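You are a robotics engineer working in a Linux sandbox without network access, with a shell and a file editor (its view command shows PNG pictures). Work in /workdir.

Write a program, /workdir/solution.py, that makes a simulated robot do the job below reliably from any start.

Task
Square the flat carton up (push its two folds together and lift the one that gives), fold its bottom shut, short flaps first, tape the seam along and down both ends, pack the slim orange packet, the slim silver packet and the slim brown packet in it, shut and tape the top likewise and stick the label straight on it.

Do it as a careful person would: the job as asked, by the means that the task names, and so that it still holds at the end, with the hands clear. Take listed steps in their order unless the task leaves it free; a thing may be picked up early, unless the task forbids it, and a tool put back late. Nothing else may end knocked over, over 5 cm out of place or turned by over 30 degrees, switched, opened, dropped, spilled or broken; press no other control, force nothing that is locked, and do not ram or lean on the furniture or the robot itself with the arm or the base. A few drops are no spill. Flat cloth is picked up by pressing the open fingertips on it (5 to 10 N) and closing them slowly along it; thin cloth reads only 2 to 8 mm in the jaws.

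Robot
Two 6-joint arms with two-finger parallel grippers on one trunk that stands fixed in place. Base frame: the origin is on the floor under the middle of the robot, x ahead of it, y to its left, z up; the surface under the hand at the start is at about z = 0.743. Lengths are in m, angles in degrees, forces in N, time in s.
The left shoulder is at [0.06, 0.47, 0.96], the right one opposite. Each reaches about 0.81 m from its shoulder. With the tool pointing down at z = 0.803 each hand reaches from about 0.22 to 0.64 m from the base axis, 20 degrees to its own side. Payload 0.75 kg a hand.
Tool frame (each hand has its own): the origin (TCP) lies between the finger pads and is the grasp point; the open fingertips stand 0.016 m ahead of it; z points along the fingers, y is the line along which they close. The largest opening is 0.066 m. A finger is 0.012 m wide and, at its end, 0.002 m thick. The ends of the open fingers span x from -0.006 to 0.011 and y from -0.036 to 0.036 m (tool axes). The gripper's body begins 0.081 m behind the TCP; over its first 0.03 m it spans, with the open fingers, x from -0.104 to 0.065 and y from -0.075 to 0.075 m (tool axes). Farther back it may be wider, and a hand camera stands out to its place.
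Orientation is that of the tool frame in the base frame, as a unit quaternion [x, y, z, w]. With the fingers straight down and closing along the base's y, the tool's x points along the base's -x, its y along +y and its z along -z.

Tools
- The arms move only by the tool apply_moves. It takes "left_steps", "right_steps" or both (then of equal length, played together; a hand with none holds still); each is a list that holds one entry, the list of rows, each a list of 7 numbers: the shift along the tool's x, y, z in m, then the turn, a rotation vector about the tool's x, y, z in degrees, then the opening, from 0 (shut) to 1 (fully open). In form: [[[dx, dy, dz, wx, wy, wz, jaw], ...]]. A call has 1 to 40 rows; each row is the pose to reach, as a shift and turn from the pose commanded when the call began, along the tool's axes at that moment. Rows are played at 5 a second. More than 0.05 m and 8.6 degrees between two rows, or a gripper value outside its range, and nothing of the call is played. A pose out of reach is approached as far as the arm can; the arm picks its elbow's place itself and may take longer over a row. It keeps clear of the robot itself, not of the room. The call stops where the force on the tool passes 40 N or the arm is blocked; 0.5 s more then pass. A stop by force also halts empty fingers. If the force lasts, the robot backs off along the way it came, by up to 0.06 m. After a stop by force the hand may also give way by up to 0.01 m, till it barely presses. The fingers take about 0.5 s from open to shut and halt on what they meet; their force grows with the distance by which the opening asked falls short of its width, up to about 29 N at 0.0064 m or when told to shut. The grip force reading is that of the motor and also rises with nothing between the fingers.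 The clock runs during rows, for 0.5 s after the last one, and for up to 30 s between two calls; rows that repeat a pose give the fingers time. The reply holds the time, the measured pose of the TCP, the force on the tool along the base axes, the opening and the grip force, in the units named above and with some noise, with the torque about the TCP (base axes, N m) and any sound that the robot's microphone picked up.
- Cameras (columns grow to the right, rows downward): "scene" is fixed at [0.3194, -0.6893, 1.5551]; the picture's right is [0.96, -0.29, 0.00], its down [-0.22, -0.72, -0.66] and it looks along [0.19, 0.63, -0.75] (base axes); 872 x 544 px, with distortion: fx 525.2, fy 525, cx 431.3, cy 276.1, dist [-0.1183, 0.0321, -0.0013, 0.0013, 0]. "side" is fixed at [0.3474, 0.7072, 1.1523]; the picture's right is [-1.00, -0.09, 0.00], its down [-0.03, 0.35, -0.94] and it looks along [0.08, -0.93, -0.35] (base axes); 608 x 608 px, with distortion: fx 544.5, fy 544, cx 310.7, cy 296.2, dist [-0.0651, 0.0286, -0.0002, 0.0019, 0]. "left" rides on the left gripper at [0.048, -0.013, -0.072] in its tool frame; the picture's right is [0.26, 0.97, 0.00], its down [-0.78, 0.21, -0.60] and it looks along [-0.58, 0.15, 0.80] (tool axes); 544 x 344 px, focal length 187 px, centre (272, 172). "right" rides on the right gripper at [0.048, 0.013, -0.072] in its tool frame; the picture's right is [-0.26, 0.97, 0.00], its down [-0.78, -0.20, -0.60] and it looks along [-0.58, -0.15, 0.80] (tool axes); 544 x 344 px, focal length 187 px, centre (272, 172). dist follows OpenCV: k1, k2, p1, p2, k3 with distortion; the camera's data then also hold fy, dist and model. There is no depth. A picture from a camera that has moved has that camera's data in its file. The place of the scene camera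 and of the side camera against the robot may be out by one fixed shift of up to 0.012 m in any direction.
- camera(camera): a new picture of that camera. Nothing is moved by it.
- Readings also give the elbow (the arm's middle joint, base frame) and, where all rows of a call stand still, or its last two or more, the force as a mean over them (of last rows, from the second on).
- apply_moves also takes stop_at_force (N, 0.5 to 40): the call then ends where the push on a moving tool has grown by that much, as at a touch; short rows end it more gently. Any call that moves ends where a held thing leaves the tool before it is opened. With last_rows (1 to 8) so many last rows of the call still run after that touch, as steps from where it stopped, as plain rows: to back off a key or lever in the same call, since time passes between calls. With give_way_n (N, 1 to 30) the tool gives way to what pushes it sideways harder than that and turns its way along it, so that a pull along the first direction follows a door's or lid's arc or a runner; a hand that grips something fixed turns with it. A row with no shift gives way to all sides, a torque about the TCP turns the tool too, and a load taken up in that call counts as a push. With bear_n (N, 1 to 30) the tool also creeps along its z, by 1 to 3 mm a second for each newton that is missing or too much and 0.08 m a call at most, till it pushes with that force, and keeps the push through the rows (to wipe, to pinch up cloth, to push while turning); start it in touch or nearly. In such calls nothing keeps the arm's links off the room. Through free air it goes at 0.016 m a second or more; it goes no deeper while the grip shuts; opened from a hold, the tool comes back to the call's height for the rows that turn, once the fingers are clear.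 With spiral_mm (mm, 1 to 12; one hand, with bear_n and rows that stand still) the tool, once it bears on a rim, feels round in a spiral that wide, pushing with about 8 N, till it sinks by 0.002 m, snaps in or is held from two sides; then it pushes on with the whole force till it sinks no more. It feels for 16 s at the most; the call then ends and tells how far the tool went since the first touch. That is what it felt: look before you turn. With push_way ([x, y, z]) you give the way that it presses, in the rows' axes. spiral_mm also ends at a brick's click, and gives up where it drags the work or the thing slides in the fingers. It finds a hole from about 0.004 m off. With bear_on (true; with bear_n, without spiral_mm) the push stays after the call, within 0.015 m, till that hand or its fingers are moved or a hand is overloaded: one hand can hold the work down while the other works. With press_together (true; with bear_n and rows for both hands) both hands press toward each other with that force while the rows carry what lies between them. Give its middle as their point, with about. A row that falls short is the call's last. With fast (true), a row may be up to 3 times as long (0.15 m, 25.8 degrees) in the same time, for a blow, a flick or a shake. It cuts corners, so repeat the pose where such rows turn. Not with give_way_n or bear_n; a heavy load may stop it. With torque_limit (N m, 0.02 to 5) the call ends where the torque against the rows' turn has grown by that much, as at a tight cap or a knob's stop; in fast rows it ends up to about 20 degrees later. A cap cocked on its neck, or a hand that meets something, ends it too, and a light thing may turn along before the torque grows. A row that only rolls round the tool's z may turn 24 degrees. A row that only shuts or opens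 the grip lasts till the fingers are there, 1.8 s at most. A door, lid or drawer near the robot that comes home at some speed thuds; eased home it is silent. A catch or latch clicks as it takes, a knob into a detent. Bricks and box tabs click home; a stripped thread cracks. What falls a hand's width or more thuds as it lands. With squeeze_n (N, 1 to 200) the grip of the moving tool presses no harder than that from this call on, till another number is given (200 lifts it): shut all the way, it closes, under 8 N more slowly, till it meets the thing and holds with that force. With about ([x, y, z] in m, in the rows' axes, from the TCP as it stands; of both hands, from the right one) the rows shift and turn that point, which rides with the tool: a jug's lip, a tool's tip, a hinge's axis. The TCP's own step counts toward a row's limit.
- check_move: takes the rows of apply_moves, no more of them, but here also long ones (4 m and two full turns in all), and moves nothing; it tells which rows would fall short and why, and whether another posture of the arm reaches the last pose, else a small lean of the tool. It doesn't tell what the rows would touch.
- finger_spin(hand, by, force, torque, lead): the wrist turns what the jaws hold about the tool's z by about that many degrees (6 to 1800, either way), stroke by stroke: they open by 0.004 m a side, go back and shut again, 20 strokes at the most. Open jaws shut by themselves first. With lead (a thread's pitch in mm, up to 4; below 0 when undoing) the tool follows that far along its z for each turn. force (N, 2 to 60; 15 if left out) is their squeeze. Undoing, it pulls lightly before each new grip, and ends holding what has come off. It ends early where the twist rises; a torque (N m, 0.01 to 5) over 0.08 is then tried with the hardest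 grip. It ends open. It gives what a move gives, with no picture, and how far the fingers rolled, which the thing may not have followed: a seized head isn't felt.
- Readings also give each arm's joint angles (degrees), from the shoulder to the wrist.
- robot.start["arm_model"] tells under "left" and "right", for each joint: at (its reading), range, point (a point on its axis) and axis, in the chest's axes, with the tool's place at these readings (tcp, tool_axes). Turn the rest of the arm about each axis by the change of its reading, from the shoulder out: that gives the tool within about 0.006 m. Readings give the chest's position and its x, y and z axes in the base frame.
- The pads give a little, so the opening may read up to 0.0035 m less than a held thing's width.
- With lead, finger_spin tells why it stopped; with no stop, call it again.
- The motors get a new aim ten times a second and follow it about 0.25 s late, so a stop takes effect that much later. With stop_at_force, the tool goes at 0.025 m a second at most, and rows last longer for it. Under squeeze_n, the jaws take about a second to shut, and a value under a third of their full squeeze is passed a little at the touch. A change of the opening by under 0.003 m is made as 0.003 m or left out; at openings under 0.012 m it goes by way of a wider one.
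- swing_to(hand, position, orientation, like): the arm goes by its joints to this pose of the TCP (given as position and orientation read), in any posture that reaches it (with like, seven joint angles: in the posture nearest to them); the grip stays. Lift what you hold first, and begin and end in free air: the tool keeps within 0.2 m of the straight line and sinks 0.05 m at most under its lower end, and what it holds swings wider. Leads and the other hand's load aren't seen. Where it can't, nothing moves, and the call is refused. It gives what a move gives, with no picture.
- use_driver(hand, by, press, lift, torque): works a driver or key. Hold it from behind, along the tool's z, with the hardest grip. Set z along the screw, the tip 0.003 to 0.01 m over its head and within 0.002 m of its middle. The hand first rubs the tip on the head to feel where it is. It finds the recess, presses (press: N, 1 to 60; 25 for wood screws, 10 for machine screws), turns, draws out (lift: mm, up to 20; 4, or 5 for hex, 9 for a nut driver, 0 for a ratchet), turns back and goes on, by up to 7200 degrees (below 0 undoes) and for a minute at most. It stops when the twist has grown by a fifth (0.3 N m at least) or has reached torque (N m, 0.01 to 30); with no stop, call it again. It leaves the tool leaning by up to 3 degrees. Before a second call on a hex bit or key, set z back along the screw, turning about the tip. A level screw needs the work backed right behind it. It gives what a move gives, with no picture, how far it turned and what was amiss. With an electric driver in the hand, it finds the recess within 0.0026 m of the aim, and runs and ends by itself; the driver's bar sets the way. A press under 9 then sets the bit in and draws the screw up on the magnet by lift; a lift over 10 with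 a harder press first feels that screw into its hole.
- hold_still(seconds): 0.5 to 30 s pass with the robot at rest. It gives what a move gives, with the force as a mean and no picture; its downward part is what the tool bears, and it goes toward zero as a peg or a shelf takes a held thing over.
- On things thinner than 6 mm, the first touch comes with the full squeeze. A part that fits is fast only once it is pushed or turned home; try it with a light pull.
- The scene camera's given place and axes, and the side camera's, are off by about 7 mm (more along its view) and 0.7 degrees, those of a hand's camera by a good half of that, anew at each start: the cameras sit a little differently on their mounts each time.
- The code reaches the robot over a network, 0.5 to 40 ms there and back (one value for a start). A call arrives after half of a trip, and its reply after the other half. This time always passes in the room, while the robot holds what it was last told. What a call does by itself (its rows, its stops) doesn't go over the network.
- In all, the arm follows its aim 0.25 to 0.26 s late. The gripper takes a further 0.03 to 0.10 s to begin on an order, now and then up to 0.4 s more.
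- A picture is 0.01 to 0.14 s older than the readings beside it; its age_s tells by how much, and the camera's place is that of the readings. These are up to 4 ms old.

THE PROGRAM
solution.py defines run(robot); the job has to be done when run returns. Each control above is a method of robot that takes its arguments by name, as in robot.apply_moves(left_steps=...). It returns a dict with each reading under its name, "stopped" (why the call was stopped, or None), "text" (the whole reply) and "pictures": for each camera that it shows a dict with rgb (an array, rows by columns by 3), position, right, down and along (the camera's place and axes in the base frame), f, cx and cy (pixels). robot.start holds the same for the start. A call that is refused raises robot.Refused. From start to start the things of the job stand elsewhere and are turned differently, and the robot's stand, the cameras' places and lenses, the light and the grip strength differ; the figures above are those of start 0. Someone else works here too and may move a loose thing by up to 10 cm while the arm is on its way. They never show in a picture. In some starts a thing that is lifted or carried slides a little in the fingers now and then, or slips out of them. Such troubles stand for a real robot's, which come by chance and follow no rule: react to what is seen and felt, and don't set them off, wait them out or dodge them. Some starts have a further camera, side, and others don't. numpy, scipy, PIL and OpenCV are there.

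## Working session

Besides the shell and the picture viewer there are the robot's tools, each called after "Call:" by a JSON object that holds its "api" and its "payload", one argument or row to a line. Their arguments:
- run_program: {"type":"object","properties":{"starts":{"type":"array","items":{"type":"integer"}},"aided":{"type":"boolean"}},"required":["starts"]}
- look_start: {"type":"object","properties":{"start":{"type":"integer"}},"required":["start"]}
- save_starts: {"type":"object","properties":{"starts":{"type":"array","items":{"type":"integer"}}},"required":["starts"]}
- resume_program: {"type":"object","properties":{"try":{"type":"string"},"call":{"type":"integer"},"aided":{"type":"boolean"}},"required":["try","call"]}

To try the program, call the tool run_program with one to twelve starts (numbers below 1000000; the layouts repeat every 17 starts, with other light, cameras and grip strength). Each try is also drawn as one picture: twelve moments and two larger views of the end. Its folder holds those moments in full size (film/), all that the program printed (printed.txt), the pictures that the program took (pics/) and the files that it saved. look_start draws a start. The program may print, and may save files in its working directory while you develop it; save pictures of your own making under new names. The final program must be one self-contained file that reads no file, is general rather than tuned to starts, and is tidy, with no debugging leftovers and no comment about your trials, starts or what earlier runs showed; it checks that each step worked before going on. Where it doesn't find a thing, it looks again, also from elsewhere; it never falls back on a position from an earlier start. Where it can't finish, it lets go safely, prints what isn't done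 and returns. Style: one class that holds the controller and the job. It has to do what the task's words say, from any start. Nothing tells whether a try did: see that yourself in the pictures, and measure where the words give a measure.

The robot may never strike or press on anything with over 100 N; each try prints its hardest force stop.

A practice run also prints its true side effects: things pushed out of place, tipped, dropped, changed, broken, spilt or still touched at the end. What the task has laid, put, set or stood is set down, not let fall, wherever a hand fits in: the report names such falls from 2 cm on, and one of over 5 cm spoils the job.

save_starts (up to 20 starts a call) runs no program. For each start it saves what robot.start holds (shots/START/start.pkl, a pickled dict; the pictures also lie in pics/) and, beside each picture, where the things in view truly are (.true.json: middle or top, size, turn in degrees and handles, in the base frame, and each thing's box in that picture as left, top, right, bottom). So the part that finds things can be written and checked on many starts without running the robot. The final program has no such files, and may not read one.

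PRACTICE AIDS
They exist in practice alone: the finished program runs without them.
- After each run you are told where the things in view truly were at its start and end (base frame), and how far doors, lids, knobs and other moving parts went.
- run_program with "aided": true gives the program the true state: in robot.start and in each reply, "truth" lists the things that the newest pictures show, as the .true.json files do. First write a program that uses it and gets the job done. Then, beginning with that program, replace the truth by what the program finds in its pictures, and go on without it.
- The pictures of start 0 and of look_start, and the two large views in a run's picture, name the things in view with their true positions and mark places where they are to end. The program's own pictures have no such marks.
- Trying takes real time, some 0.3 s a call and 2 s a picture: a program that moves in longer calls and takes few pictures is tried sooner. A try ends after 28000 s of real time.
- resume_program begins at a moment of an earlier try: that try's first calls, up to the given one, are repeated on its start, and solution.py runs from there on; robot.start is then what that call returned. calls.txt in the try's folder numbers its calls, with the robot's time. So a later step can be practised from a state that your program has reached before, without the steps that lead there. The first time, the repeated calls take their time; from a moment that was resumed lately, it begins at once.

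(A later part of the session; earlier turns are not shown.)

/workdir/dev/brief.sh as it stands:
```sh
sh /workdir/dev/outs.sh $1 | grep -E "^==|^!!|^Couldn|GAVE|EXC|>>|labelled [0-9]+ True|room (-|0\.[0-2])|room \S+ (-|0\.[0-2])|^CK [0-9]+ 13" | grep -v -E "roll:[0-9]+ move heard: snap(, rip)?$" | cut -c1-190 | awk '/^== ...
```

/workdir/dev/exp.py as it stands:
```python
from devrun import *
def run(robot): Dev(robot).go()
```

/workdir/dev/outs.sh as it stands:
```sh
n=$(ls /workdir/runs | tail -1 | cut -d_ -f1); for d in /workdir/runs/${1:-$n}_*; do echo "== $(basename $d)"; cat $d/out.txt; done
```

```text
truly, at the end (base frame, m): flat carton middle [0.463, -0.004, 0.791], turned -25.0 degrees; slim orange packet middle [0.454, -0.031, 0.757], turned 156.0 degrees; flat carton inside top [0.427, -0.083, 0.746], turned -25.0 degrees; slim silver packet middle [0.405, -0.137, 0.757], turned -25.0 degrees; slim brown packet middle [0.455, -0.096, 0.757], turned -25.0 degrees; label middle [0.389, -0.11, 0.844], turned -115.0 degrees; flat carton back wall middle [0.391, -0.162, 0.791], turned to 89.8 degrees (shut 90.0, open 0.0); flat carton back top flap middle [0.408, -0.123, 0.841], turned to 90.2 degrees (shut 90.0, open 0.0); flat carton left top flap middle [0.355, -0.051, 0.837], turned to 90.3 degrees (shut 90.0, open 0.0); flat carton front top flap middle [0.445, -0.044, 0.841], turned to 90.2 degrees (shut 90.0, open 0.0); flat carton left wall middle [0.316, -0.033, 0.791], turned to 90.2 degrees (shut 90.0, open 0.0); flat carton right top flap middle [0.499, -0.116, 0.837], turned to 90.0 degrees (shut 90.0, open 0.0); red tape gun middle [0.538, -0.459, 0.767], turned -8.0 degrees; flat carton back bottom flap middle [0.408, -0.123, 0.74], turned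 to 90.0 degrees (shut 90.0, open 0.0); flat carton left bottom flap middle [0.355, -0.051, 0.744], turned to 89.7 degrees (shut 90.0, open 0.0); flat carton right wall middle [0.538, -0.134, 0.791], turned to 90.2 degrees (shut 90.0, open 0.0)
truly, parts that move: flat carton left bottom flap turns from 90 (shut) to 0 (open) degrees: 0 at the start, 0 to 155.4 on the way, 89.7 at the end; flat carton front bottom flap turns from 90 (shut) to 0 (open) degrees: 0 at the start, 0 to 90.5 on the way, 90 at the end; flat carton back bottom flap turns from 90 (shut) to 0 (open) degrees: 0 at the start, -0.6 to 90.5 on the way, 90 at the end; flat carton left wall turns from 90 (shut) to 0 (open) degrees: 2 at the start, 2 to 135 on the way, 90.2 at the end; flat carton right bottom flap turns from 90 (shut) to 0 (open) degrees: -0 at the start, -0 to 148.8 on the way, 89.9 at the end; flat carton back wall turns from 90 (shut) to 0 (open) degrees: 178 at the start, 45 to 178 on the way, 89.8 at the end; flat carton left top flap turns from 90 (shut) to 0 (open) degrees: 0 at the start, 0 to 148.9 on the way, 90.3 at the end; flat carton right wall turns from 90 (shut) to 0 (open) degrees: 2 at the start, 2 to 135 on the way, 90.2 at the end

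start 128: the program ran to its end; ended at 1407 s after 839 calls; force stops 0; side effects: none; picture: runs/113_start128/film.png
truly, at the start (base frame, m): flat carton middle [0.421, -0.06, 0.747], turned -77.0 degrees; slim orange packet middle [0.27, 0.178, 0.756], turned -89.0 degrees; flat carton inside top [0.377, -0.07, 0.833], turned -77.0 degrees; slim silver packet middle [0.358, 0.155, 0.756], turned -100.0 degrees; slim brown packet middle [0.444, 0.211, 0.756], turned -85.0 degrees; label middle [0.55, 0.215, 0.82], turned -83.0 degrees; flat carton left bottom flap middle [0.325, -0.046, 0.753], turned to 0.0 degrees (shut 90.0, open 0.0); flat carton front bottom flap middle [0.329, -0.081, 0.747], turned to 0.0 degrees (shut 90.0, open 0.0); flat carton left wall middle [0.413, -0.026, 0.753], turned to 2.0 degrees (shut 90.0, open 0.0); flat carton back bottom flap middle [0.367, -0.247, 0.756], turned to 0.0 degrees (shut 90.0, open 0.0); flat carton back wall middle [0.458, -0.226, 0.756], turned to 178.0 degrees (shut 90.0, open 0.0); flat carton left top flap middle [0.501, -0.006, 0.753], turned to 0.0 degrees (shut 90.0, open 0.0); flat carton front top flap middle [0.512, -0.039, 0.747], turned to 0.0 degrees (shut 90.0, open 0.0); label feeder middle [0.576, 0.218, 0.782], turned -83.0 degrees; flat carton back top flap middle [0.55, -0.205, 0.756], turned to 0.0 degrees (shut 90.0, open 0.0)
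truly, at the end (base frame, m): flat carton middle [0.463, -0.003, 0.797], turned -23.0 degrees; slim orange packet middle [0.459, -0.034, 0.763], turned 157.0 degrees; flat carton inside top [0.428, -0.083, 0.753], turned -23.0 degrees; slim silver packet middle [0.405, -0.136, 0.763], turned -23.0 degrees; slim brown packet middle [0.434, -0.087, 0.763], turned -24.0 degrees; label middle [0.39, -0.11, 0.85], turned -113.0 degrees; flat carton back wall middle [0.395, -0.163, 0.797], turned to 90.5 degrees (shut 90.0, open 0.0); flat carton back top flap middle [0.412, -0.123, 0.848], turned to 90.2 degrees (shut 90.0, open 0.0); flat carton left top flap middle [0.357, -0.051, 0.844], turned to 90.4 degrees (shut 90.0, open 0.0); red tape gun middle [0.474, -0.462, 0.774], turned 23.0 degrees; flat carton front top flap middle [0.446, -0.043, 0.848], turned to 90.2 degrees (shut 90.0, open 0.0); flat carton left wall middle [0.317, -0.035, 0.797], turned to 89.5 degrees (shut 90.0, open 0.0); flat carton right top flap middle [0.501, -0.114, 0.844], turned to 90.0 degrees (shut 90.0, open 0.0); label feeder middle [0.576, 0.218, 0.782], turned -83.0 degrees; flat carton back bottom flap middle [0.412, -0.123, 0.747], turned to 90.0 degrees (shut 90.0, open 0.0); flat carton right wall middle [0.541, -0.132, 0.797], turned to 89.5 degrees (shut 90.0, open 0.0)
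truly, parts that move: flat carton left bottom flap turns from 90 (shut) to 0 (open) degrees: 0 at the start, 0 to 164.6 on the way, 89.7 at the end; flat carton front bottom flap turns from 90 (shut) to 0 (open) degrees: 0 at the start, -0.8 to 90.3 on the way, 90 at the end; flat carton left wall turns from 90 (shut) to 0 (open) degrees: 2 at the start, 2 to 135 on the way, 89.5 at the end; flat carton back bottom flap turns from 90 (shut) to 0 (open) degrees: 0 at the start, -2 to 90.3 on the way, 90 at the end; flat carton back wall turns from 90 (shut) to 0 (open) degrees: 178 at the start, 45 to 178 on the way, 90.5 at the end; flat carton left top flap turns from 90 (shut) to 0 (open) degrees: 0 at the start, 0 to 149.1 on the way, 90.4 at the end; flat carton front top flap turns from 90 (shut) to 0 (open) degrees: 0 at the start, -0.6 to 90.3 on the way, 90.2 at the end; flat carton back top flap turns from 90 (shut) to 0 (open) degrees: 0 at the start, -1.4 to 90.3 on the way, 90.2 at the end

start 129: the program ran to its end; ended at 1268 s after 779 calls; force stops 0; side effects: none; picture: runs/113_start129/film.png
truly, at the start (base frame, m): flat carton middle [0.363, -0.004, 0.737], turned -82.0 degrees; slim orange packet middle [0.249, 0.307, 0.747], turned 91.0 degrees; flat carton inside top [0.319, -0.01, 0.824], turned -82.0 degrees; slim silver packet middle [0.355, 0.239, 0.747], turned -92.0 degrees; slim brown packet middle [0.442, 0.243, 0.747], turned -85.0 degrees; label middle [0.538, 0.274, 0.811], turned -69.0 degrees; flat carton left bottom flap middle [0.269, 0.018, 0.744], turned to 0.0 degrees (shut 90.0, open 0.0); flat carton front bottom flap middle [0.27, -0.017, 0.737], turned to 0.0 degrees (shut 90.0, open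 0.0); flat carton left wall middle [0.358, 0.031, 0.744], turned to 2.0 degrees (shut 90.0, open 0.0); flat carton left top flap middle [0.447, 0.043, 0.744], turned to 0.0 degrees (shut 90.0, open 0.0); flat carton front top flap middle [0.456, 0.009, 0.737], turned to 0.0 degrees (shut 90.0, open 0.0); flat carton back bottom flap middle [0.294, -0.186, 0.747], turned to 0.0 degrees (shut 90.0, open 0.0); flat carton back wall middle [0.387, -0.172, 0.747], turned to 178.0 degrees (shut 90.0, open 0.0); flat carton right bottom flap middle [0.303, -0.22, 0.74], turned to -0.0 degrees (shut 90.0, open 0.0); flat carton right wall middle [0.392, -0.207, 0.74], turned to 2.0 degrees (shut 90.0, open 0.0); flat carton back top flap middle [0.48, -0.159, 0.747], turned to 0.0 degrees (shut 90.0, open 0.0)
truly, at the end (base frame, m): flat carton middle [0.439, -0.01, 0.788], turned -27.0 degrees; slim orange packet middle [0.456, -0.05, 0.754], turned -27.0 degrees; flat carton inside top [0.4, -0.088, 0.743], turned -27.0 degrees; slim silver packet middle [0.382, -0.142, 0.754], turned -26.0 degrees; slim brown packet middle [0.431, -0.101, 0.754], turned 155.0 degrees; label middle [0.365, -0.111, 0.84], turned -116.0 degrees; red tape gun middle [0.446, -0.407, 0.764], turned 3.0 degrees; flat carton back top flap middle [0.384, -0.128, 0.838], turned to 90.2 degrees (shut 90.0, open 0.0); flat carton back wall middle [0.365, -0.167, 0.788], turned to 91.2 degrees (shut 90.0, open 0.0); flat carton left top flap middle [0.332, -0.053, 0.834], turned to 90.2 degrees (shut 90.0, open 0.0); flat carton front top flap middle [0.42, -0.049, 0.838], turned to 90.2 degrees (shut 90.0, open 0.0); flat carton right top flap middle [0.472, -0.125, 0.835], turned to 90.0 degrees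 (shut 90.0, open 0.0); flat carton left wall middle [0.293, -0.034, 0.788], turned to 88.7 degrees (shut 90.0, open 0.0); label feeder middle [0.563, 0.283, 0.773], turned -69.0 degrees; flat carton right wall middle [0.511, -0.143, 0.788], turned to 88.8 degrees (shut 90.0, open 0.0); flat carton back bottom flap middle [0.384, -0.128, 0.737], turned to 90.0 degrees (shut 90.0, open 0.0)
truly, parts that move: flat carton left bottom flap turns from 90 (shut) to 0 (open) degrees: 0 at the start, 0 to 155.2 on the way, 89.7 at the end; flat carton front bottom flap turns from 90 (shut) to 0 (open) degrees: 0 at the start, 0 to 90.4 on the way, 90 at the end; flat carton left wall turns from 90 (shut) to 0 (open) degrees: 2 at the start, 2 to 135 on the way, 88.7 at the end; flat carton left top flap turns from 90 (shut) to 0 (open) degrees: 0 at the start, 0 to 148.7 on the way, 90.2 at the end; flat carton front top flap turns from 90 (shut) to 0 (open) degrees: 0 at the start, 0 to 90.3 on the way, 90.2 at the end; flat carton back bottom flap turns from 90 (shut) to 0 (open) degrees: 0 at the start, -1.2 to 90.4 on the way, 90 at the end; flat carton back wall turns from 90 (shut) to 0 (open) degrees: 178 at the start, 45 to 178 on the way, 91.2 at the end; flat carton right bottom flap turns from 90 (shut) to 0 (open) degrees: -0 at the start, -0 to 149.6 on the way, 89.7 at the end

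start 130: the program ran to its end; ended at 1303 s after 795 calls; force stops 0; side effects: none; picture: runs/113_start130/film.png
truly, at the start (base frame, m): flat carton middle [0.399, -0.061, 0.737], turned -88.0 degrees; slim orange packet middle [0.342, 0.23, 0.746], turned 66.0 degrees; flat carton inside top [0.354, -0.063, 0.823], turned -88.0 degrees; slim silver packet middle [0.445, 0.169, 0.746], turned -99.0 degrees; slim brown packet middle [0.531, 0.174, 0.746], turned -94.0 degrees; label middle [0.645, 0.224, 0.81], turned -106.0 degrees; flat carton left bottom flap middle [0.308, -0.03, 0.744], turned to 0.0 degrees (shut 90.0, open 0.0); flat carton front bottom flap middle [0.305, -0.065, 0.737], turned to 0.0 degrees (shut 90.0, open 0.0); flat carton left wall middle [0.398, -0.026, 0.744], turned to 2.0 degrees (shut 90.0, open 0.0); flat carton back bottom flap middle [0.312, -0.235, 0.747], turned to 0.0 degrees (shut 90.0, open 0.0); flat carton back wall middle [0.406, -0.231, 0.747], turned to 178.0 degrees (shut 90.0, open 0.0); flat carton left top flap middle [0.487, -0.023, 0.744], turned to 0.0 degrees (shut 90.0, open 0.0); flat carton front top flap middle [0.493, -0.058, 0.737], turned to 0.0 degrees (shut 90.0, open 0.0); flat carton right bottom flap middle [0.317, -0.27, 0.74], turned to -0.0 degrees (shut 90.0, open 0.0); flat carton right wall middle [0.407, -0.266, 0.74], turned to 2.0 degrees (shut 90.0, open 0.0); flat carton back top flap middle [0.499, -0.227, 0.747], turned to 0.0 degrees (shut 90.0, open 0.0)
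truly, at the end (base frame, m): flat carton middle [0.435, -0.005, 0.787], turned -26.0 degrees; slim orange packet middle [0.423, -0.032, 0.754], turned -25.0 degrees; flat carton inside top [0.397, -0.083, 0.743], turned -26.0 degrees; slim silver packet middle [0.362, -0.131, 0.754], turned 154.0 degrees; slim brown packet middle [0.4, -0.084, 0.754], turned -26.0 degrees; label middle [0.359, -0.108, 0.84], turned -115.0 degrees; flat carton back top flap middle [0.379, -0.123, 0.838], turned to 90.2 degrees (shut 90.0, open 0.0); flat carton back wall middle [0.36, -0.162, 0.787], turned to 90.2 degrees (shut 90.0, open 0.0); flat carton front top flap middle [0.416, -0.044, 0.838], turned to 90.2 degrees (shut 90.0, open 0.0); flat carton left top flap middle [0.326, -0.049, 0.834], turned to 89.9 degrees (shut 90.0, open 0.0); red tape gun middle [0.483, -0.443, 0.764], turned 23.0 degrees; flat carton right top flap middle [0.468, -0.118, 0.834], turned to 89.9 degrees (shut 90.0, open 0.0); flat carton left wall middle [0.287, -0.031, 0.787], turned to 89.8 degrees (shut 90.0, open 0.0); flat carton right wall middle [0.507, -0.136, 0.787], turned to 89.8 degrees (shut 90.0, open 0.0); flat carton back bottom flap middle [0.379, -0.123, 0.737], turned to 90.0 degrees (shut 90.0, open 0.0); flat carton left bottom flap middle [0.326, -0.049, 0.74], turned to 89.7 degrees (shut 90.0, open 0.0)
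truly, parts that move: flat carton left bottom flap turns from 90 (shut) to 0 (open) degrees: 0 at the start, 0 to 155.9 on the way, 89.7 at the end; flat carton front bottom flap turns from 90 (shut) to 0 (open) degrees: 0 at the start, 0 to 90.5 on the way, 90 at the end; flat carton left wall turns from 90 (shut) to 0 (open) degrees: 2 at the start, 2 to 135 on the way, 89.8 at the end; flat carton back bottom flap turns from 90 (shut) to 0 (open) degrees: 0 at the start, -0.3 to 90.6 on the way, 90 at the end; flat carton back wall turns from 90 (shut) to 0 (open) degrees: 178 at the start, 45 to 178 on the way, 90.2 at the end; flat carton left top flap turns from 90 (shut) to 0 (open) degrees: 0 at the start, 0 to 142.8 on the way, 89.9 at the end; flat carton front top flap turns from 90 (shut) to 0 (open) degrees: 0 at the start, -0.4 to 90.3 on the way, 90.2 at the end; flat carton right bottom flap turns from 90 (shut) to 0 (open) degrees: -0 at the start, -0 to 148.9 on the way, 89.7 at the end
```

```bash
cd /workdir; sh dev/brief.sh 113; cat /tmp/scan.txt
```

```text
== 113_start119
!! 434 ['pack_packet:1559', 'pack:1360'] c 0.457,-0.008,0.787 y-25 t90 w91 b90,90,90,90 t-0,0,1,-0
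Couldn't pack the silver packet: the fingers may have the silver packet by its end only
  > pack brown 0 [(0.03, 190, 24), (0, 0, 20)] l@1356 obst room -1.0 1.0
CK 716 13:seal t 1159.8 c 0.458,-0.011,0.787 y-25 t90 w91 b90,90,90,90 t90,90,90,90
  labelled 805 True score 0.87 true -26,-36,52 0
== 113_start120
CK 672 13:seal t 1120.2 c 0.464,0.005,0.786 y-25 t90 w90 b90,90,90,90 t91,90,90,90
  labelled 764 True score 0.85 true -25,-41,52 0
== 113_start121
!! 108 ['open_carton:1501'] c 0.385,-0.076,0.741 y-68 t0 w2 b0,-0,-0,0 t0,-0,0,0
Couldn't open the carton: the carton stays flat
!! 141 ['open_carton:1501'] c 0.390,-0.076,0.741 y-68 t0 w2 b0,-0,0,0 t0,-0,0,0
Couldn't open the carton: the carton stays flat
!! 561 ['pack_packet:1559', 'pack:1360'] c 0.454,0.001,0.791 y-25 t90 w89 b90,90,90,90 t0,-0,1,0
Couldn't pack the brown packet: the fingers may have the brown packet by its end only
CK 763 13:seal t 1259.5 c 0.461,0.000,0.791 y-27 t90 w89 b90,90,90,90 t90,90,90,90
  labelled 855 True score 0.86 true -23,-39,52 0
== 113_start122
   >> 221 tape_seam:1272 travel heard: thud
   >> 221 tape_seam:1272 travel stopped in row 5 (right hand): the held thing left the tool; the commanded pose is now the measured one
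!! 221 ['seal:1529', 'tape_seam:1272', 'travel:527'] c 0.469,-0.035,0.871 y150 t90 w89 b90,90,85,86 t0,-0,-1,4
Couldn't shut and tape the bottom: stopped in row 5 (right hand): the held thing left the tool; the commanded pose is now the measured one
   >> 299 lift:579 move stopped in row 6 (right hand): the held thing left the tool; the commanded pose is now the measured one
!! 299 ['seal:1528', 'take_gun:1256', 'lift:579', 'move:509'] c 0.474,-0.034,0.871 y151 t90 w88 b90,90,86,86 t0,-0,1,2
Couldn't shut and tape the bottom: stopped in row 6 (right hand): the held thing left the tool; the commanded pose is now the measured one
!! 365 ['seal:1518', 'bring_gun:1247', 'turn_gun_over:1205', 'grasp_gun:1183', 'find_gun:1155'] c 0.474,-0.034,0.871 y151 t90 w88 b90,90,53,53 t0,-0,1,2
Couldn't shut and tape the bottom: the tape gun isn't in sight
!! 462 ['seal:1518', 'bring_gun:1250'] c 0.474,-0.034,0.871 y151 t90 w88 b90,90,53,53 t0,-0,1,2
Couldn't shut and tape the bottom: the tape gun won't come to its place
!! 494 ['seal:1518', 'bring_gun:1234', 'find_gun:1155'] c 0.474,-0.034,0.871 y151 t90 w88 b90,90,53,53 t0,-0,1,2
Couldn't shut and tape the bottom: the tape gun isn't in sight
!! 591 ['seal:1518', 'bring_gun:1250'] c 0.474,-0.034,0.871 y151 t90 w88 b90,90,53,53 t0,-0,1,2
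== 113_start123
   >> 99 open_up:892 move stopped in row 4 (right hand): the arm was blocked; the commanded pose is now the measured one
!! 99 ['open_carton:1500', 'open_up:892', 'move:509'] c 0.455,0.076,0.745 y-66 t1 w2 b0,-0,0,0 t0,-0,0,0
Couldn't open the carton: stopped in row 4 (right hand): the arm was blocked; the commanded pose is now the measured one
   >> 124 open_up:892 move stopped in row 5 (right hand): the arm was blocked; the commanded pose is now the measured one
!! 124 ['open_carton:1500', 'open_up:892', 'move:509'] c 0.463,0.066,0.746 y-67 t1 w2 b0,0,0,0 t0,0,0,0
Couldn't open the carton: stopped in row 5 (right hand): the arm was blocked; the commanded pose is now the measured one
   >> 149 open_up:892 move stopped in row 5 (right hand): the arm was blocked; the commanded pose is now the measured one
!! 149 ['open_carton:1500', 'open_up:892', 'move:509'] c 0.468,0.051,0.743 y-66 t0 w4 b0,-0,0,0 t0,0,0,0
Couldn't open the carton: stopped in row 5 (right hand): the arm was blocked; the commanded pose is now the measured one
!! 182 ['open_carton:1501'] c 0.477,0.019,0.743 y-64 t0 w2 b0,0,0,0 t0,0,0,0
Couldn't open the carton: the carton stays flat
!! 217 ['open_carton:1501'] c 0.483,-0.002,0.743 y-62 t0 w2 b0,0,0,-0 t0,0,0,0
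Couldn't open the carton: the carton stays flat
!! 250 ['open_carton:1501'] c 0.479,-0.037,0.743 y-58 t0 w2 b0,0,0,-0 t0,0,0,0
== 113_start124
!! 435 ['pack_packet:1559', 'pack:1360'] c 0.469,-0.002,0.790 y-25 t90 w89 b90,90,90,90 t0,-0,0,-0
Couldn't pack the silver packet: the fingers may have the silver packet by its end only
!! 537 ['pack_packet:1559', 'pack:1360'] c 0.469,-0.003,0.790 y-25 t90 w89 b90,90,90,90 t0,-0,0,-0
Couldn't pack the brown packet: the fingers may have the brown packet by its end only
CK 736 13:seal t 1181.6 c 0.471,-0.003,0.790 y-26 t90 w89 b90,90,90,90 t90,90,90,90
  labelled 825 True score 0.53 true -23,-39,52 0
== 113_start125
CK 648 13:seal t 1082.0 c 0.465,-0.003,0.796 y-26 t90 w90 b90,90,90,90 t91,90,90,90
  labelled 736 True score 0.85 true -20,-37,53 1
== 113_start126
!! 372 ['pack_packet:1559', 'pack:1360'] c 0.466,-0.002,0.797 y-26 t90 w91 b90,90,90,90 t-0,0,1,-1
Couldn't pack the orange packet: the fingers may have the orange packet by its end only
  > pack brown 0 [(0.03, 0, 28), (0, 0, 20)] l@1356 obst room 0.1 1.0
CK 715 13:seal t 1155.5 c 0.468,-0.003,0.797 y-26 t90 w91 b90,90,90,90 t90,92,90,90
  labelled 806 True score 0.83 true -26,-38,53 3
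== 113_start127
CK 651 13:seal t 1083.4 c 0.466,-0.002,0.791 y-24 t90 w90 b90,90,90,90 t90,90,90,90
  labelled 742 True score 0.52 true -22,-41,53 0
== 113_start128
!! 371 ['pack_packet:1559', 'pack:1360'] c 0.465,-0.002,0.797 y-25 t90 w90 b95,90,90,90 t0,-0,-0,0
Couldn't pack the orange packet: the fingers may have the orange packet by its end only
!! 470 ['pack_packet:1559', 'pack:1360'] c 0.465,-0.002,0.797 y-25 t90 w90 b90,90,90,90 t0,-0,-0,0
Couldn't pack the silver packet: the fingers may have the silver packet by its end only
  > pack brown 0 [(0.03, 170, 28), (0, 0, 20)] l@1356 obst room -0.0 1.0
CK 751 13:seal t 1274.2 c 0.468,-0.001,0.797 y-24 t90 w90 b90,90,90,90 t90,90,90,90
  labelled 839 True score 0.87 true -25,-41,52 0
== 113_start129
!! 432 ['pack_packet:1559', 'pack:1360'] c 0.438,0.002,0.788 y-25 t90 w88 b90,90,90,90 t-0,0,1,0
Couldn't pack the silver packet: the fingers may have the silver packet by its end only
   >> 435 rise:564 travel stopped in row 4 (left hand): the held thing left the tool; the commanded pose is now the measured one
!! 435 ['recover:605', 'rise:564', 'travel:527'] c 0.438,0.002,0.788 y-25 t90 w88 b90,90,90,90 t-0,0,1,0
Couldn't draw back: stopped in row 4 (left hand): the held thing left the tool; the commanded pose is now the measured one
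CK 692 13:seal t 1133.6 c 0.446,-0.005,0.788 y-27 t90 w89 b90,90,90,90 t90,90,90,90
  labelled 779 True score 0.70 true -20,-37,52 1
== 113_start130
!! 370 ['pack_packet:1559', 'pack:1360'] c 0.438,-0.002,0.787 y-25 t90 w90 b92,92,90,90 t-0,0,0,1
Couldn't pack the orange packet: the fingers may have the orange packet by its end only
  > pack brown 0 [(0, 0, 20), (0, 0, 20)] l@1356 obst room -0.4 1.0
CK 706 13:seal t 1147.3 c 0.439,-0.001,0.787 y-25 t90 w90 b90,90,90,90 t90,90,90,90
  labelled 795 True score 0.70 true -23,-39,52 1
0.47 0.035 -50 0.072 | fold_shor -9.0 r@1091 far; tape -9.0 r@1267 far; place_box -9.0 r@1033 far; | fold_shor -9.0 r@1100 far; fold_long 0.0 r@1132 q5; tape -9.0 r@1267 far; | shove -9.0 r@1416 far; shove -9.0 r@1416 far;
0.47 0.035 -40 0.072 | fold_shor -9.0 r@1091 far; tape -9.0 r@1267 far; place_box -9.0 r@1033 far; | fold_shor -9.0 r@1086 far; tape -9.0 r@1267 far; | shove -9.0 r@1416 far; shove -9.0 r@1416 far;
0.47 0.035 -30 0.072 | fold_shor -9.0 r@1091 far; tape -9.0 r@1273 far; place_box -9.0 r@1033 far; | fold_shor -9.0 r@1091 far; tape -9.0 r@1267 far; | shove -9.0 r@1416 far; shove -9.0 r@1416 far;
0.47 0.035 -20 0.072 | fold_shor -9.0 r@1091 far; tape -9.0 r@1273 far; place_box -0.2 r@1033 q3; | fold_shor -9.0 r@1091 far; tape -9.0 r@1273 far; | shove -9.0 r@1416 far; shove -9.0 r@1416 far;
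0.47 0.035 -10 0.072 | fold_shor -9.0 r@1091 far; tape -9.0 r@1272 far; | fold_shor -9.0 r@1091 far; tape -9.0 r@1273 far; | shove -9.0 r@1416 far; shove -9.0 r@1416 far;
0.5 0 -50 0.072 | fold_shor -9.0 r@1091 far; tape -9.0 r@1267 far; place_box -9.0 r@1033 far; | fold_shor -9.0 r@1100 far; fold_long -0.3 r@1132 q6; tape -9.0 r@1267 far; | shove -9.0 r@1416 far; shove -9.0 r@1416 far;
0.5 0 -40 0.072 | fold_shor -9.0 r@1091 far; tape -9.0 r@1267 far; place_box -9.0 r@1033 far; | fold_shor -9.0 r@1091 far; tape -9.0 r@1267 far; | shove -9.0 r@1416 far; shove -9.0 r@1416 far;
0.5 0 -30 0.072 | fold_shor -9.0 r@1091 far; tape -9.0 r@1273 far; place_box -9.0 r@1033 far; | fold_shor -9.0 r@1091 far; tape -9.0 r@1267 far; | shove -9.0 r@1416 far; shove -9.0 r@1416 far;
0.5 0 -20 0.072 | fold_shor -9.0 r@1091 far; tape -9.0 r@1272 far; | fold_shor -9.0 r@1091 far; tape -9.0 r@1273 far; | shove -9.0 r@1416 far; shove -9.0 r@1416 far;
0.5 0 -10 0.072 | fold_shor -9.0 r@1091 far; tape -9.0 r@1272 far; | fold_shor -9.0 r@1091 far; tape -9.0 r@1273 far; | shove -9.0 r@1416 far; shove -9.0 r@1416 far;
0.53 -0.035 -50 0.072 | fold_shor -9.0 r@1091 far; fold_long -9.0 l@1130 far; tape -9.0 l@1283 far r@1267 far; place_box -9.0 r@1033 far; | fold_shor -9.0 r@1100 far; fold_long -9.0 l@1130 far r@1132 q5; tape -9.0 l@1283 far r@1267 far; | shove -9.0 r@1416 far; shove -9.0 r@1416 far;
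0.53 -0.035 -40 0.072 | fold_shor -9.0 r@1091 far; tape -9.0 r@1273 far; place_box -9.0 r@1033 far; | fold_shor -9.0 r@1091 far; tape -9.0 r@1267 far; | shove -9.0 r@1416 far; shove -9.0 r@1416 far;
0.53 -0.035 -30 0.072 | fold_shor -9.0 r@1091 far; tape -9.0 r@1272 far; | fold_shor -9.0 r@1091 far; tape -9.0 r@1267 far; | shove -9.0 r@1416 far; shove -9.0 r@1416 far;
0.53 -0.035 -20 0.072 | fold_shor -9.0 r@1091 far; tape -9.0 r@1272 far; | fold_shor -9.0 r@1091 far; tape -9.0 r@1273 far; | pack -9.0 l@1364 far; shove -9.0 r@1416 far; shove -9.0 r@1416 far;
0.53 -0.035 -10 0.072 | fold_shor -9.0 r@1091 far; tape -9.0 r@1272 far; | fold_shor -9.0 r@1091 far; tape -9.0 r@1272 far; | pack -9.0 l@1364 far; shove -9.0 r@1416 far; shove -9.0 r@1416 far;
0.56 -0.07 -50 0.072 | fold_shor -9.0 r@1091 far; fold_long -9.0 l@1130 far; tape -9.0 l@1283 far r@1267 far; place_box -9.0 r@1033 far; | fold_shor -9.0 r@1100 far; fold_long -9.0 l@1130 far; tape -9.0 l@1283 far r@1267 far; | pack -9.0 l@1362 far; shove -9.0 r@1416 far; shove -9.0 r@1416 far;
0.56 -0.07 -40 0.072 | fold_shor -9.0 r@1091 far; fold_long -9.0 l@1130 far; tape -9.0 l@1283 far r@1273 far; place_box -9.0 r@1033 far; | fold_shor -9.0 r@1091 far; fold_long -9.0 l@1130 far; tape -9.0 l@1283 far r@1267 far; | pack -9.0 l@1362 far; shove -9.0 r@1416 far; shove -9.0 r@1416 far;
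0.56 -0.07 -30 0.072 | fold_shor -9.0 r@1091 far; tape -9.0 l@1281 far r@1272 far; | fold_shor -9.0 r@1091 far; tape -9.0 r@1273 far; | pack -9.0 l@1364 far; shove -9.0 r@1416 far; shove -9.0 r@1416 far;
0.56 -0.07 -20 0.072 | fold_shor -9.0 r@1091 far; fold_long -9.0 l@1142 far; tape -9.0 l@444 far r@1272 far; | fold_shor -9.0 r@1091 far; tape -9.0 l@1281 q3 r@1272 far; | pack -9.0 l@1364 far; shove -9.0 r@1416 far; shove -9.0 r@1416 far;
0.56 -0.07 -10 0.072 | fold_shor -9.0 r@1091 far; fold_long -9.0 l@1140 far; tape -9.0 l@444 far r@1272 far; | fold_shor -9.0 r@1091 far; fold_long -9.0 l@1142 far; tape -9.0 l@444 far r@1272 far; | pack -9.0 l@1364 far; shove -9.0 r@1416 far; shove -9.0 r@1416 far;
```

```bash
cd /workdir; ls; ls runs | tail -15; wc -l dev/sol.py; cat solution.py | head -30
```

```text
dev
pics
runs
shots
solution.py
start0
v
110_start97
111_start116
112_start109
113_start119
113_start120
113_start121
113_start122
113_start123
113_start124
113_start125
113_start126
113_start127
113_start128
113_start129
113_start130
1613 dev/sol.py
import sys, traceback
def run(robot):
    sys.path.insert(0,'/workdir/dev')
    src=open('/workdir/dev/exp.py').read()
    open('exp_used.py','w').write(src)
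    g={}
    out=sys.stdout; sys.stdout=open('out.txt','w',buffering=1)
    try:
        exec(compile(src,'exp.py','exec'),g)
        g['run'](robot)
    except Exception:
        print('EXC',[f'{f.name}:{f.lineno}' for f in traceback.extract_tb(sys.exc_info()[2])][2:],traceback.format_exc().splitlines()[-1][:200]); print(traceback.format_exc()[-80:],file=out)
    sys.stdout=out
```

```bash
cd /workdir/dev; sed -n 1,60p sol.py; sed -n 825,945p sol.py
```

```text
"""Set up a flat carton, tape its bottom, pack it, tape its top and label it.

Lengths are in m, angles in degrees, forces in N; poses are 4 x 4 matrices in the base frame.
"""
import copy
import itertools

import cv2
import numpy as np
from scipy.optimize import least_squares
from scipy.spatial.transform import Rotation

HANDS = ("left", "right")
SIDE = {"left": 1, "right": -1}
X, Y, Z = np.eye(3)

# The arms: link lengths, joint limits, and how their soft joints yield.
UPPER_ARM, FOREARM, HAND_LENGTH, ELBOW_CROOK = 0.3059, 0.300, 0.1998, 11.23
JOINT_MIN = np.array([-174, -103, 24, -174, 4, -174])
JOINT_MAX = np.array([174, 69.5, 177, 174, 125, 174])
JOINT_SPARE = np.array([3, 3, 14, 20, 11, 10])
JOINT_SENSE = {"left": np.array([-1, 1, 1, -1, 1, -1]), "right": np.ones(6)}
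SHOULDER = {hand: np.array([0.06, 0.47 * SIDE[hand], 0.96]) for hand in HANDS}
FRICTION_LAG = np.array([0.2, 0.68, 0.47, 0.24, 0.18, 0.35])
YIELD_PER_NM = np.array([0.68, 0.28, 0.38, 0.72, 0.15, 4.5])
SAG_PER_LEVER = np.array([[0, 0, 0, 0], [3.3, 1.7, 1.0, 0.2], [0, 1.7, 0.7, 0],
                          [0, 0, 2.5, 1.3], [0, 0, 1.6, 0.6], [0, 0, 0, -0.8]])
FINGERTIP = np.array([0.003, 0, 0.016])
OPENING = 0.066
HAND_BODY = np.array([*itertools.product((-0.03, 0.03), (-0.075, -0.03, 0.03, 0.075), (-0.081, -0.11)),
                      *itertools.product((-0.11, -0.07, 0.066), (-0.021, 0.021), (-0.09, -0.125)),
                      *itertools.product((-0.035, 0.035), (-0.035, 0.035), (-0.16, -0.23)),
                      *((0, side * y, z) for side in (-1, 1) for y, z in ((0.055, -0.02), (0.073, -0.05)))])

# The carton, from its middle: outer half length and width, flap hinge, shut face, end of the open flaps.
HALF_LENGTH, HALF_WIDTH, HINGE, TAPED, RIM = 0.123, 0.088, 0.051, 0.053, 0.136
BOARD_TINT = np.array([0.23, 0.33])
GLARE = {"orange": 0.4, "brown": 0.2, "silver": 0.8, "white": 1, "pale": 0.5}
ON_THE_LEVEL = (30, 30, 0, 0, 0, 10)
LEANS = (10, 15, 5, 20, 0, -10, -20, 25, 30, 35, 40, 45)
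FLAP_GRIPS = tuple(itertools.product((15, 0, 30, -15, -30), (0, 180), (0, -0.05)))
TURNING_GRIPS = tuple(itertools.product((12, 17, 22), (10, 20, 30, 40), (0, 25, -25)))
GUN_GRIPS = tuple(itertools.product((0, -0.065), (0, 20, -20), (0, 15, 30, -15, -30, 50), (180, 0)))
PACKET_GRIPS = tuple(itertools.product((0, 0.015, 0.03), (0, 180, 170, 190), (20, 24, 28)))
LABEL_GRIPS = tuple(itertools.product((0, -10, 10, -20, 20, -30, 30, -40), (20, 25, 30)))
LOOKOUTS = {"left": ((0.3, 0.23, 0), (0.36, 0.35, 0.03), (0.44, 0.24, 0.08)),
            "right": ((0.4, -0.3, 0.04), (0.36, -0.5, 0.05), (0.46, -0.45, 0.09))}
NEARBY = np.arange(-0.13, 0.131, 0.01)


# ---------------------------------------------------------------- geometry

def sin(angle):
    return np.sin(np.radians(angle))


def cos(angle):
    return np.cos(np.radians(angle))


            self.flat, _, self.skew = max(tries, key=lambda found: found[1])
        return gap(known, self.flat)[0]

    def check_lying(self):
        self.rise(0.2)
        self.stand_by(at(self.flat, (0.06, 0, 0.03)), 0.25)
        self.find_lying([2, 20, 35, 50, 65, 80, 95])
        return self.skew

    def fold_tip(self, x, z, lean, back, finger=0):
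        """A fingertip in the lying carton's cross-section; the hand leans along x, and back to the robot."""
        return tip_at(self.flat, (x, -0.025, z), turn(X, back) @ aim((-sin(lean), 0, -cos(lean)), -Y), finger)

    def centre_flat(self, leans):
        """Press both hands' fingertips on the flat carton and slide it to where both can work on it."""
        middle = pose((0.43, np.clip(self.flat[1, 3], -0.17, 0.04), self.table), turn(Z, -88))
        y = np.clip(0.43 - self.flat[0, 3], -0.08, 0.08)

        def hands(shares, z):
            tools = {hand: [] for hand in HANDS}
            for share, (hand, x) in itertools.product(shares, (("left", -0.07), ("right", 0.2))):
                point = at(blend(self.flat, middle, share), (x, y, z))
                ahead, lean = unit((point - SHOULDER[hand]) * (1, 1, 0)), np.interp(share, (0, 1), (leans[hand], 20))
                tools[hand].append(tip_at(np.eye(4), point, aim(sin(lean) * ahead - cos(lean) * Z, -ahead)))
            return tools

        self.jaw = {hand: 0.0 for hand in HANDS}
        self.travel(**{hand: tools[0] for hand, tools in hands([0], 0.09).items()})
        self.require(self.find_lying([2]) < 0.03, "the carton was moved")
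        self.move(**hands([0], 0.008))
        self.press(left=-6 * Z, right=-6 * Z)
        self.move(speed=0.06, **hands(np.linspace(0, 1, 12), 0.008))
        self.press(left=0 * Z, right=0 * Z)
        self.flat = middle

    def clear_fold(self, back):
        """Nudge away a packet that lies so near the left fold that the leaning hand would bear on it."""
        first, *way = (self.fold_tip(x, z, -5, back["left"]) for x, z in
                       ((-0.11, 0.09), (-0.11, 0.012), (-0.162, 0.012), (-0.15, 0.012), (-0.14, 0.09)))
        self.jaw["left"] = 0.0
        self.travel(left=first)
        self.move(speed=0.05, left=way)

    def open_up(self, back):
        """Push the two folds together and lift the one that gives."""
        height = (0.008, 0.007, 0.0095, 0.006)[self.tries % 4]

        def hands(out, *angles, up=0.0):
            return {"left": [self.fold_tip(-0.121 - out, 0.0015 + up, -30, back["left"])] * len(angles),
                    "right": [self.fold_tip(0.121 + out + 0.17 * cos(angle),
                                            height + up - angle / 10000 + 0.17 * sin(angle),
                                            max(18 - angle / 4, 10), back["right"], -1) for angle in angles]}

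        def squeeze(newtons):
            return {"left": newtons * (self.flat[:3, 0] - 0.15 * Z), "right": -newtons * self.flat[:3, 0]}

        def span():
            return np.linalg.norm(self.tip("right", -1) - self.tip("left"))

        self.jaw = {"left": 0.0, "right": 1.0}
        self.travel(**{hand: tools[0] for hand, tools in hands(0.01, 0, up=0.085).items()})
        self.require(self.find_lying([2]) < 0.012, "the carton was moved")
        self.move(**hands(0.01, 0))
        self.move(**hands(0.001, 0))
        self.settle(*HANDS)
        self.press(**squeeze(15))
        flat_span, self.push = span(), squeeze(20)
        self.move(speed=0.02, **hands(0, 3, 6, 9))
        self.push = squeeze(8)
        self.move(speed=0.04, **hands(0, 15, 20, 25, 30))
        self.push = squeeze(4)
        if 0.006 < flat_span - span() < 0.022:
            self.move(speed=0.06, **hands(0, *range(35, 81, 5)))
            self.wait(3)
            self.push = squeeze(1)
            self.move(speed=0.06, **hands(0, 70, 60, 50, 40, 30))
        else:
            self.move(speed=0.06, **hands(0, 20, 10, 3))
        self.push = squeeze(0)
        self.move(**{hand: pose(0.03 * Z - 0.015 * SIDE[hand] * self.flat[:3, 0]) @ self.goal(hand) for hand in HANDS})

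    def square_up(self, back):
        """Bend the walls well past square and hold them there, so that they spring back to square."""
        slide, along = 0.05, self.flat[:3, 0]

        def left(x, z, lean=30):
            return self.fold_tip(x - 0.122, z, -lean, back["left"])

        def hook(x, angle):
            return self.fold_tip(x + 0.123 + 0.156 * cos(angle), 0.003 + 0.156 * sin(angle), 22, back["right"], -1)

        def top(angle):
            return self.fold_tip(slide + 0.06 + 0.173 * cos(angle), 0.003 + 0.173 * sin(angle), 13, back["right"], 1)

        start = min(self.skew - 8, 75)
        self.jaw = {"left": 0.0, "right": 1.0}
        self.travel(left=left(-0.02, 0.1), right=shift(z=0.06) @ hook(0.03, start))
        self.require(self.find_lying([self.skew]) < 0.015, "the carton was moved")
        self.move(left=left(-0.008, 0.002), right=hook(0.018, start))
        self.push = {"left": 3 * along, "right": -3 * along}
        shares = np.linspace(0, 1, 8)
        self.move(speed=0.06, left=[left(slide * share, 0.002, 30 + 5 * share) for share in shares],
                  right=[hook(slide * share, start + (84 - start) * share) for share in shares])
        self.move(right=top(84))
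        self.press(left=0 * Z, right=-4 * along - 12 * Z)
        self.travel(left=left(slide - 0.03, 0.08, 35))
        self.stand_by(self.flat[:3, 3] + 0.08 * Y, 0.22, ["left"])
        self.move(speed=0.06, right=[top(angle) for angle in range(90, 136, 5)])
        self.wait(9)
        self.push["right"] = -4 * Z
        self.move(speed=0.06, right=[top(angle) for angle in range(130, 84, -5)])
        self.push["right"] = 0 * Z
        self.move(speed=0.06, right=pose(0.05 * along + 0.04 * Z) @ self.goal("right"))

    # ------------------------------------------------------------ moving the box

    def search_box(self, frame, flaps_up, views, reach, yaw):
        shape, shifts = standing_box(frame[2, 3] - self.table, flaps_up), np.arange(-reach, reach, 0.01)
        frame, score = self.search(shape, frame, views, shifts, shifts, range(-yaw, yaw + 1, 6))
        return self.fit(shape, frame, views, ON_THE_LEVEL)[0], score
```

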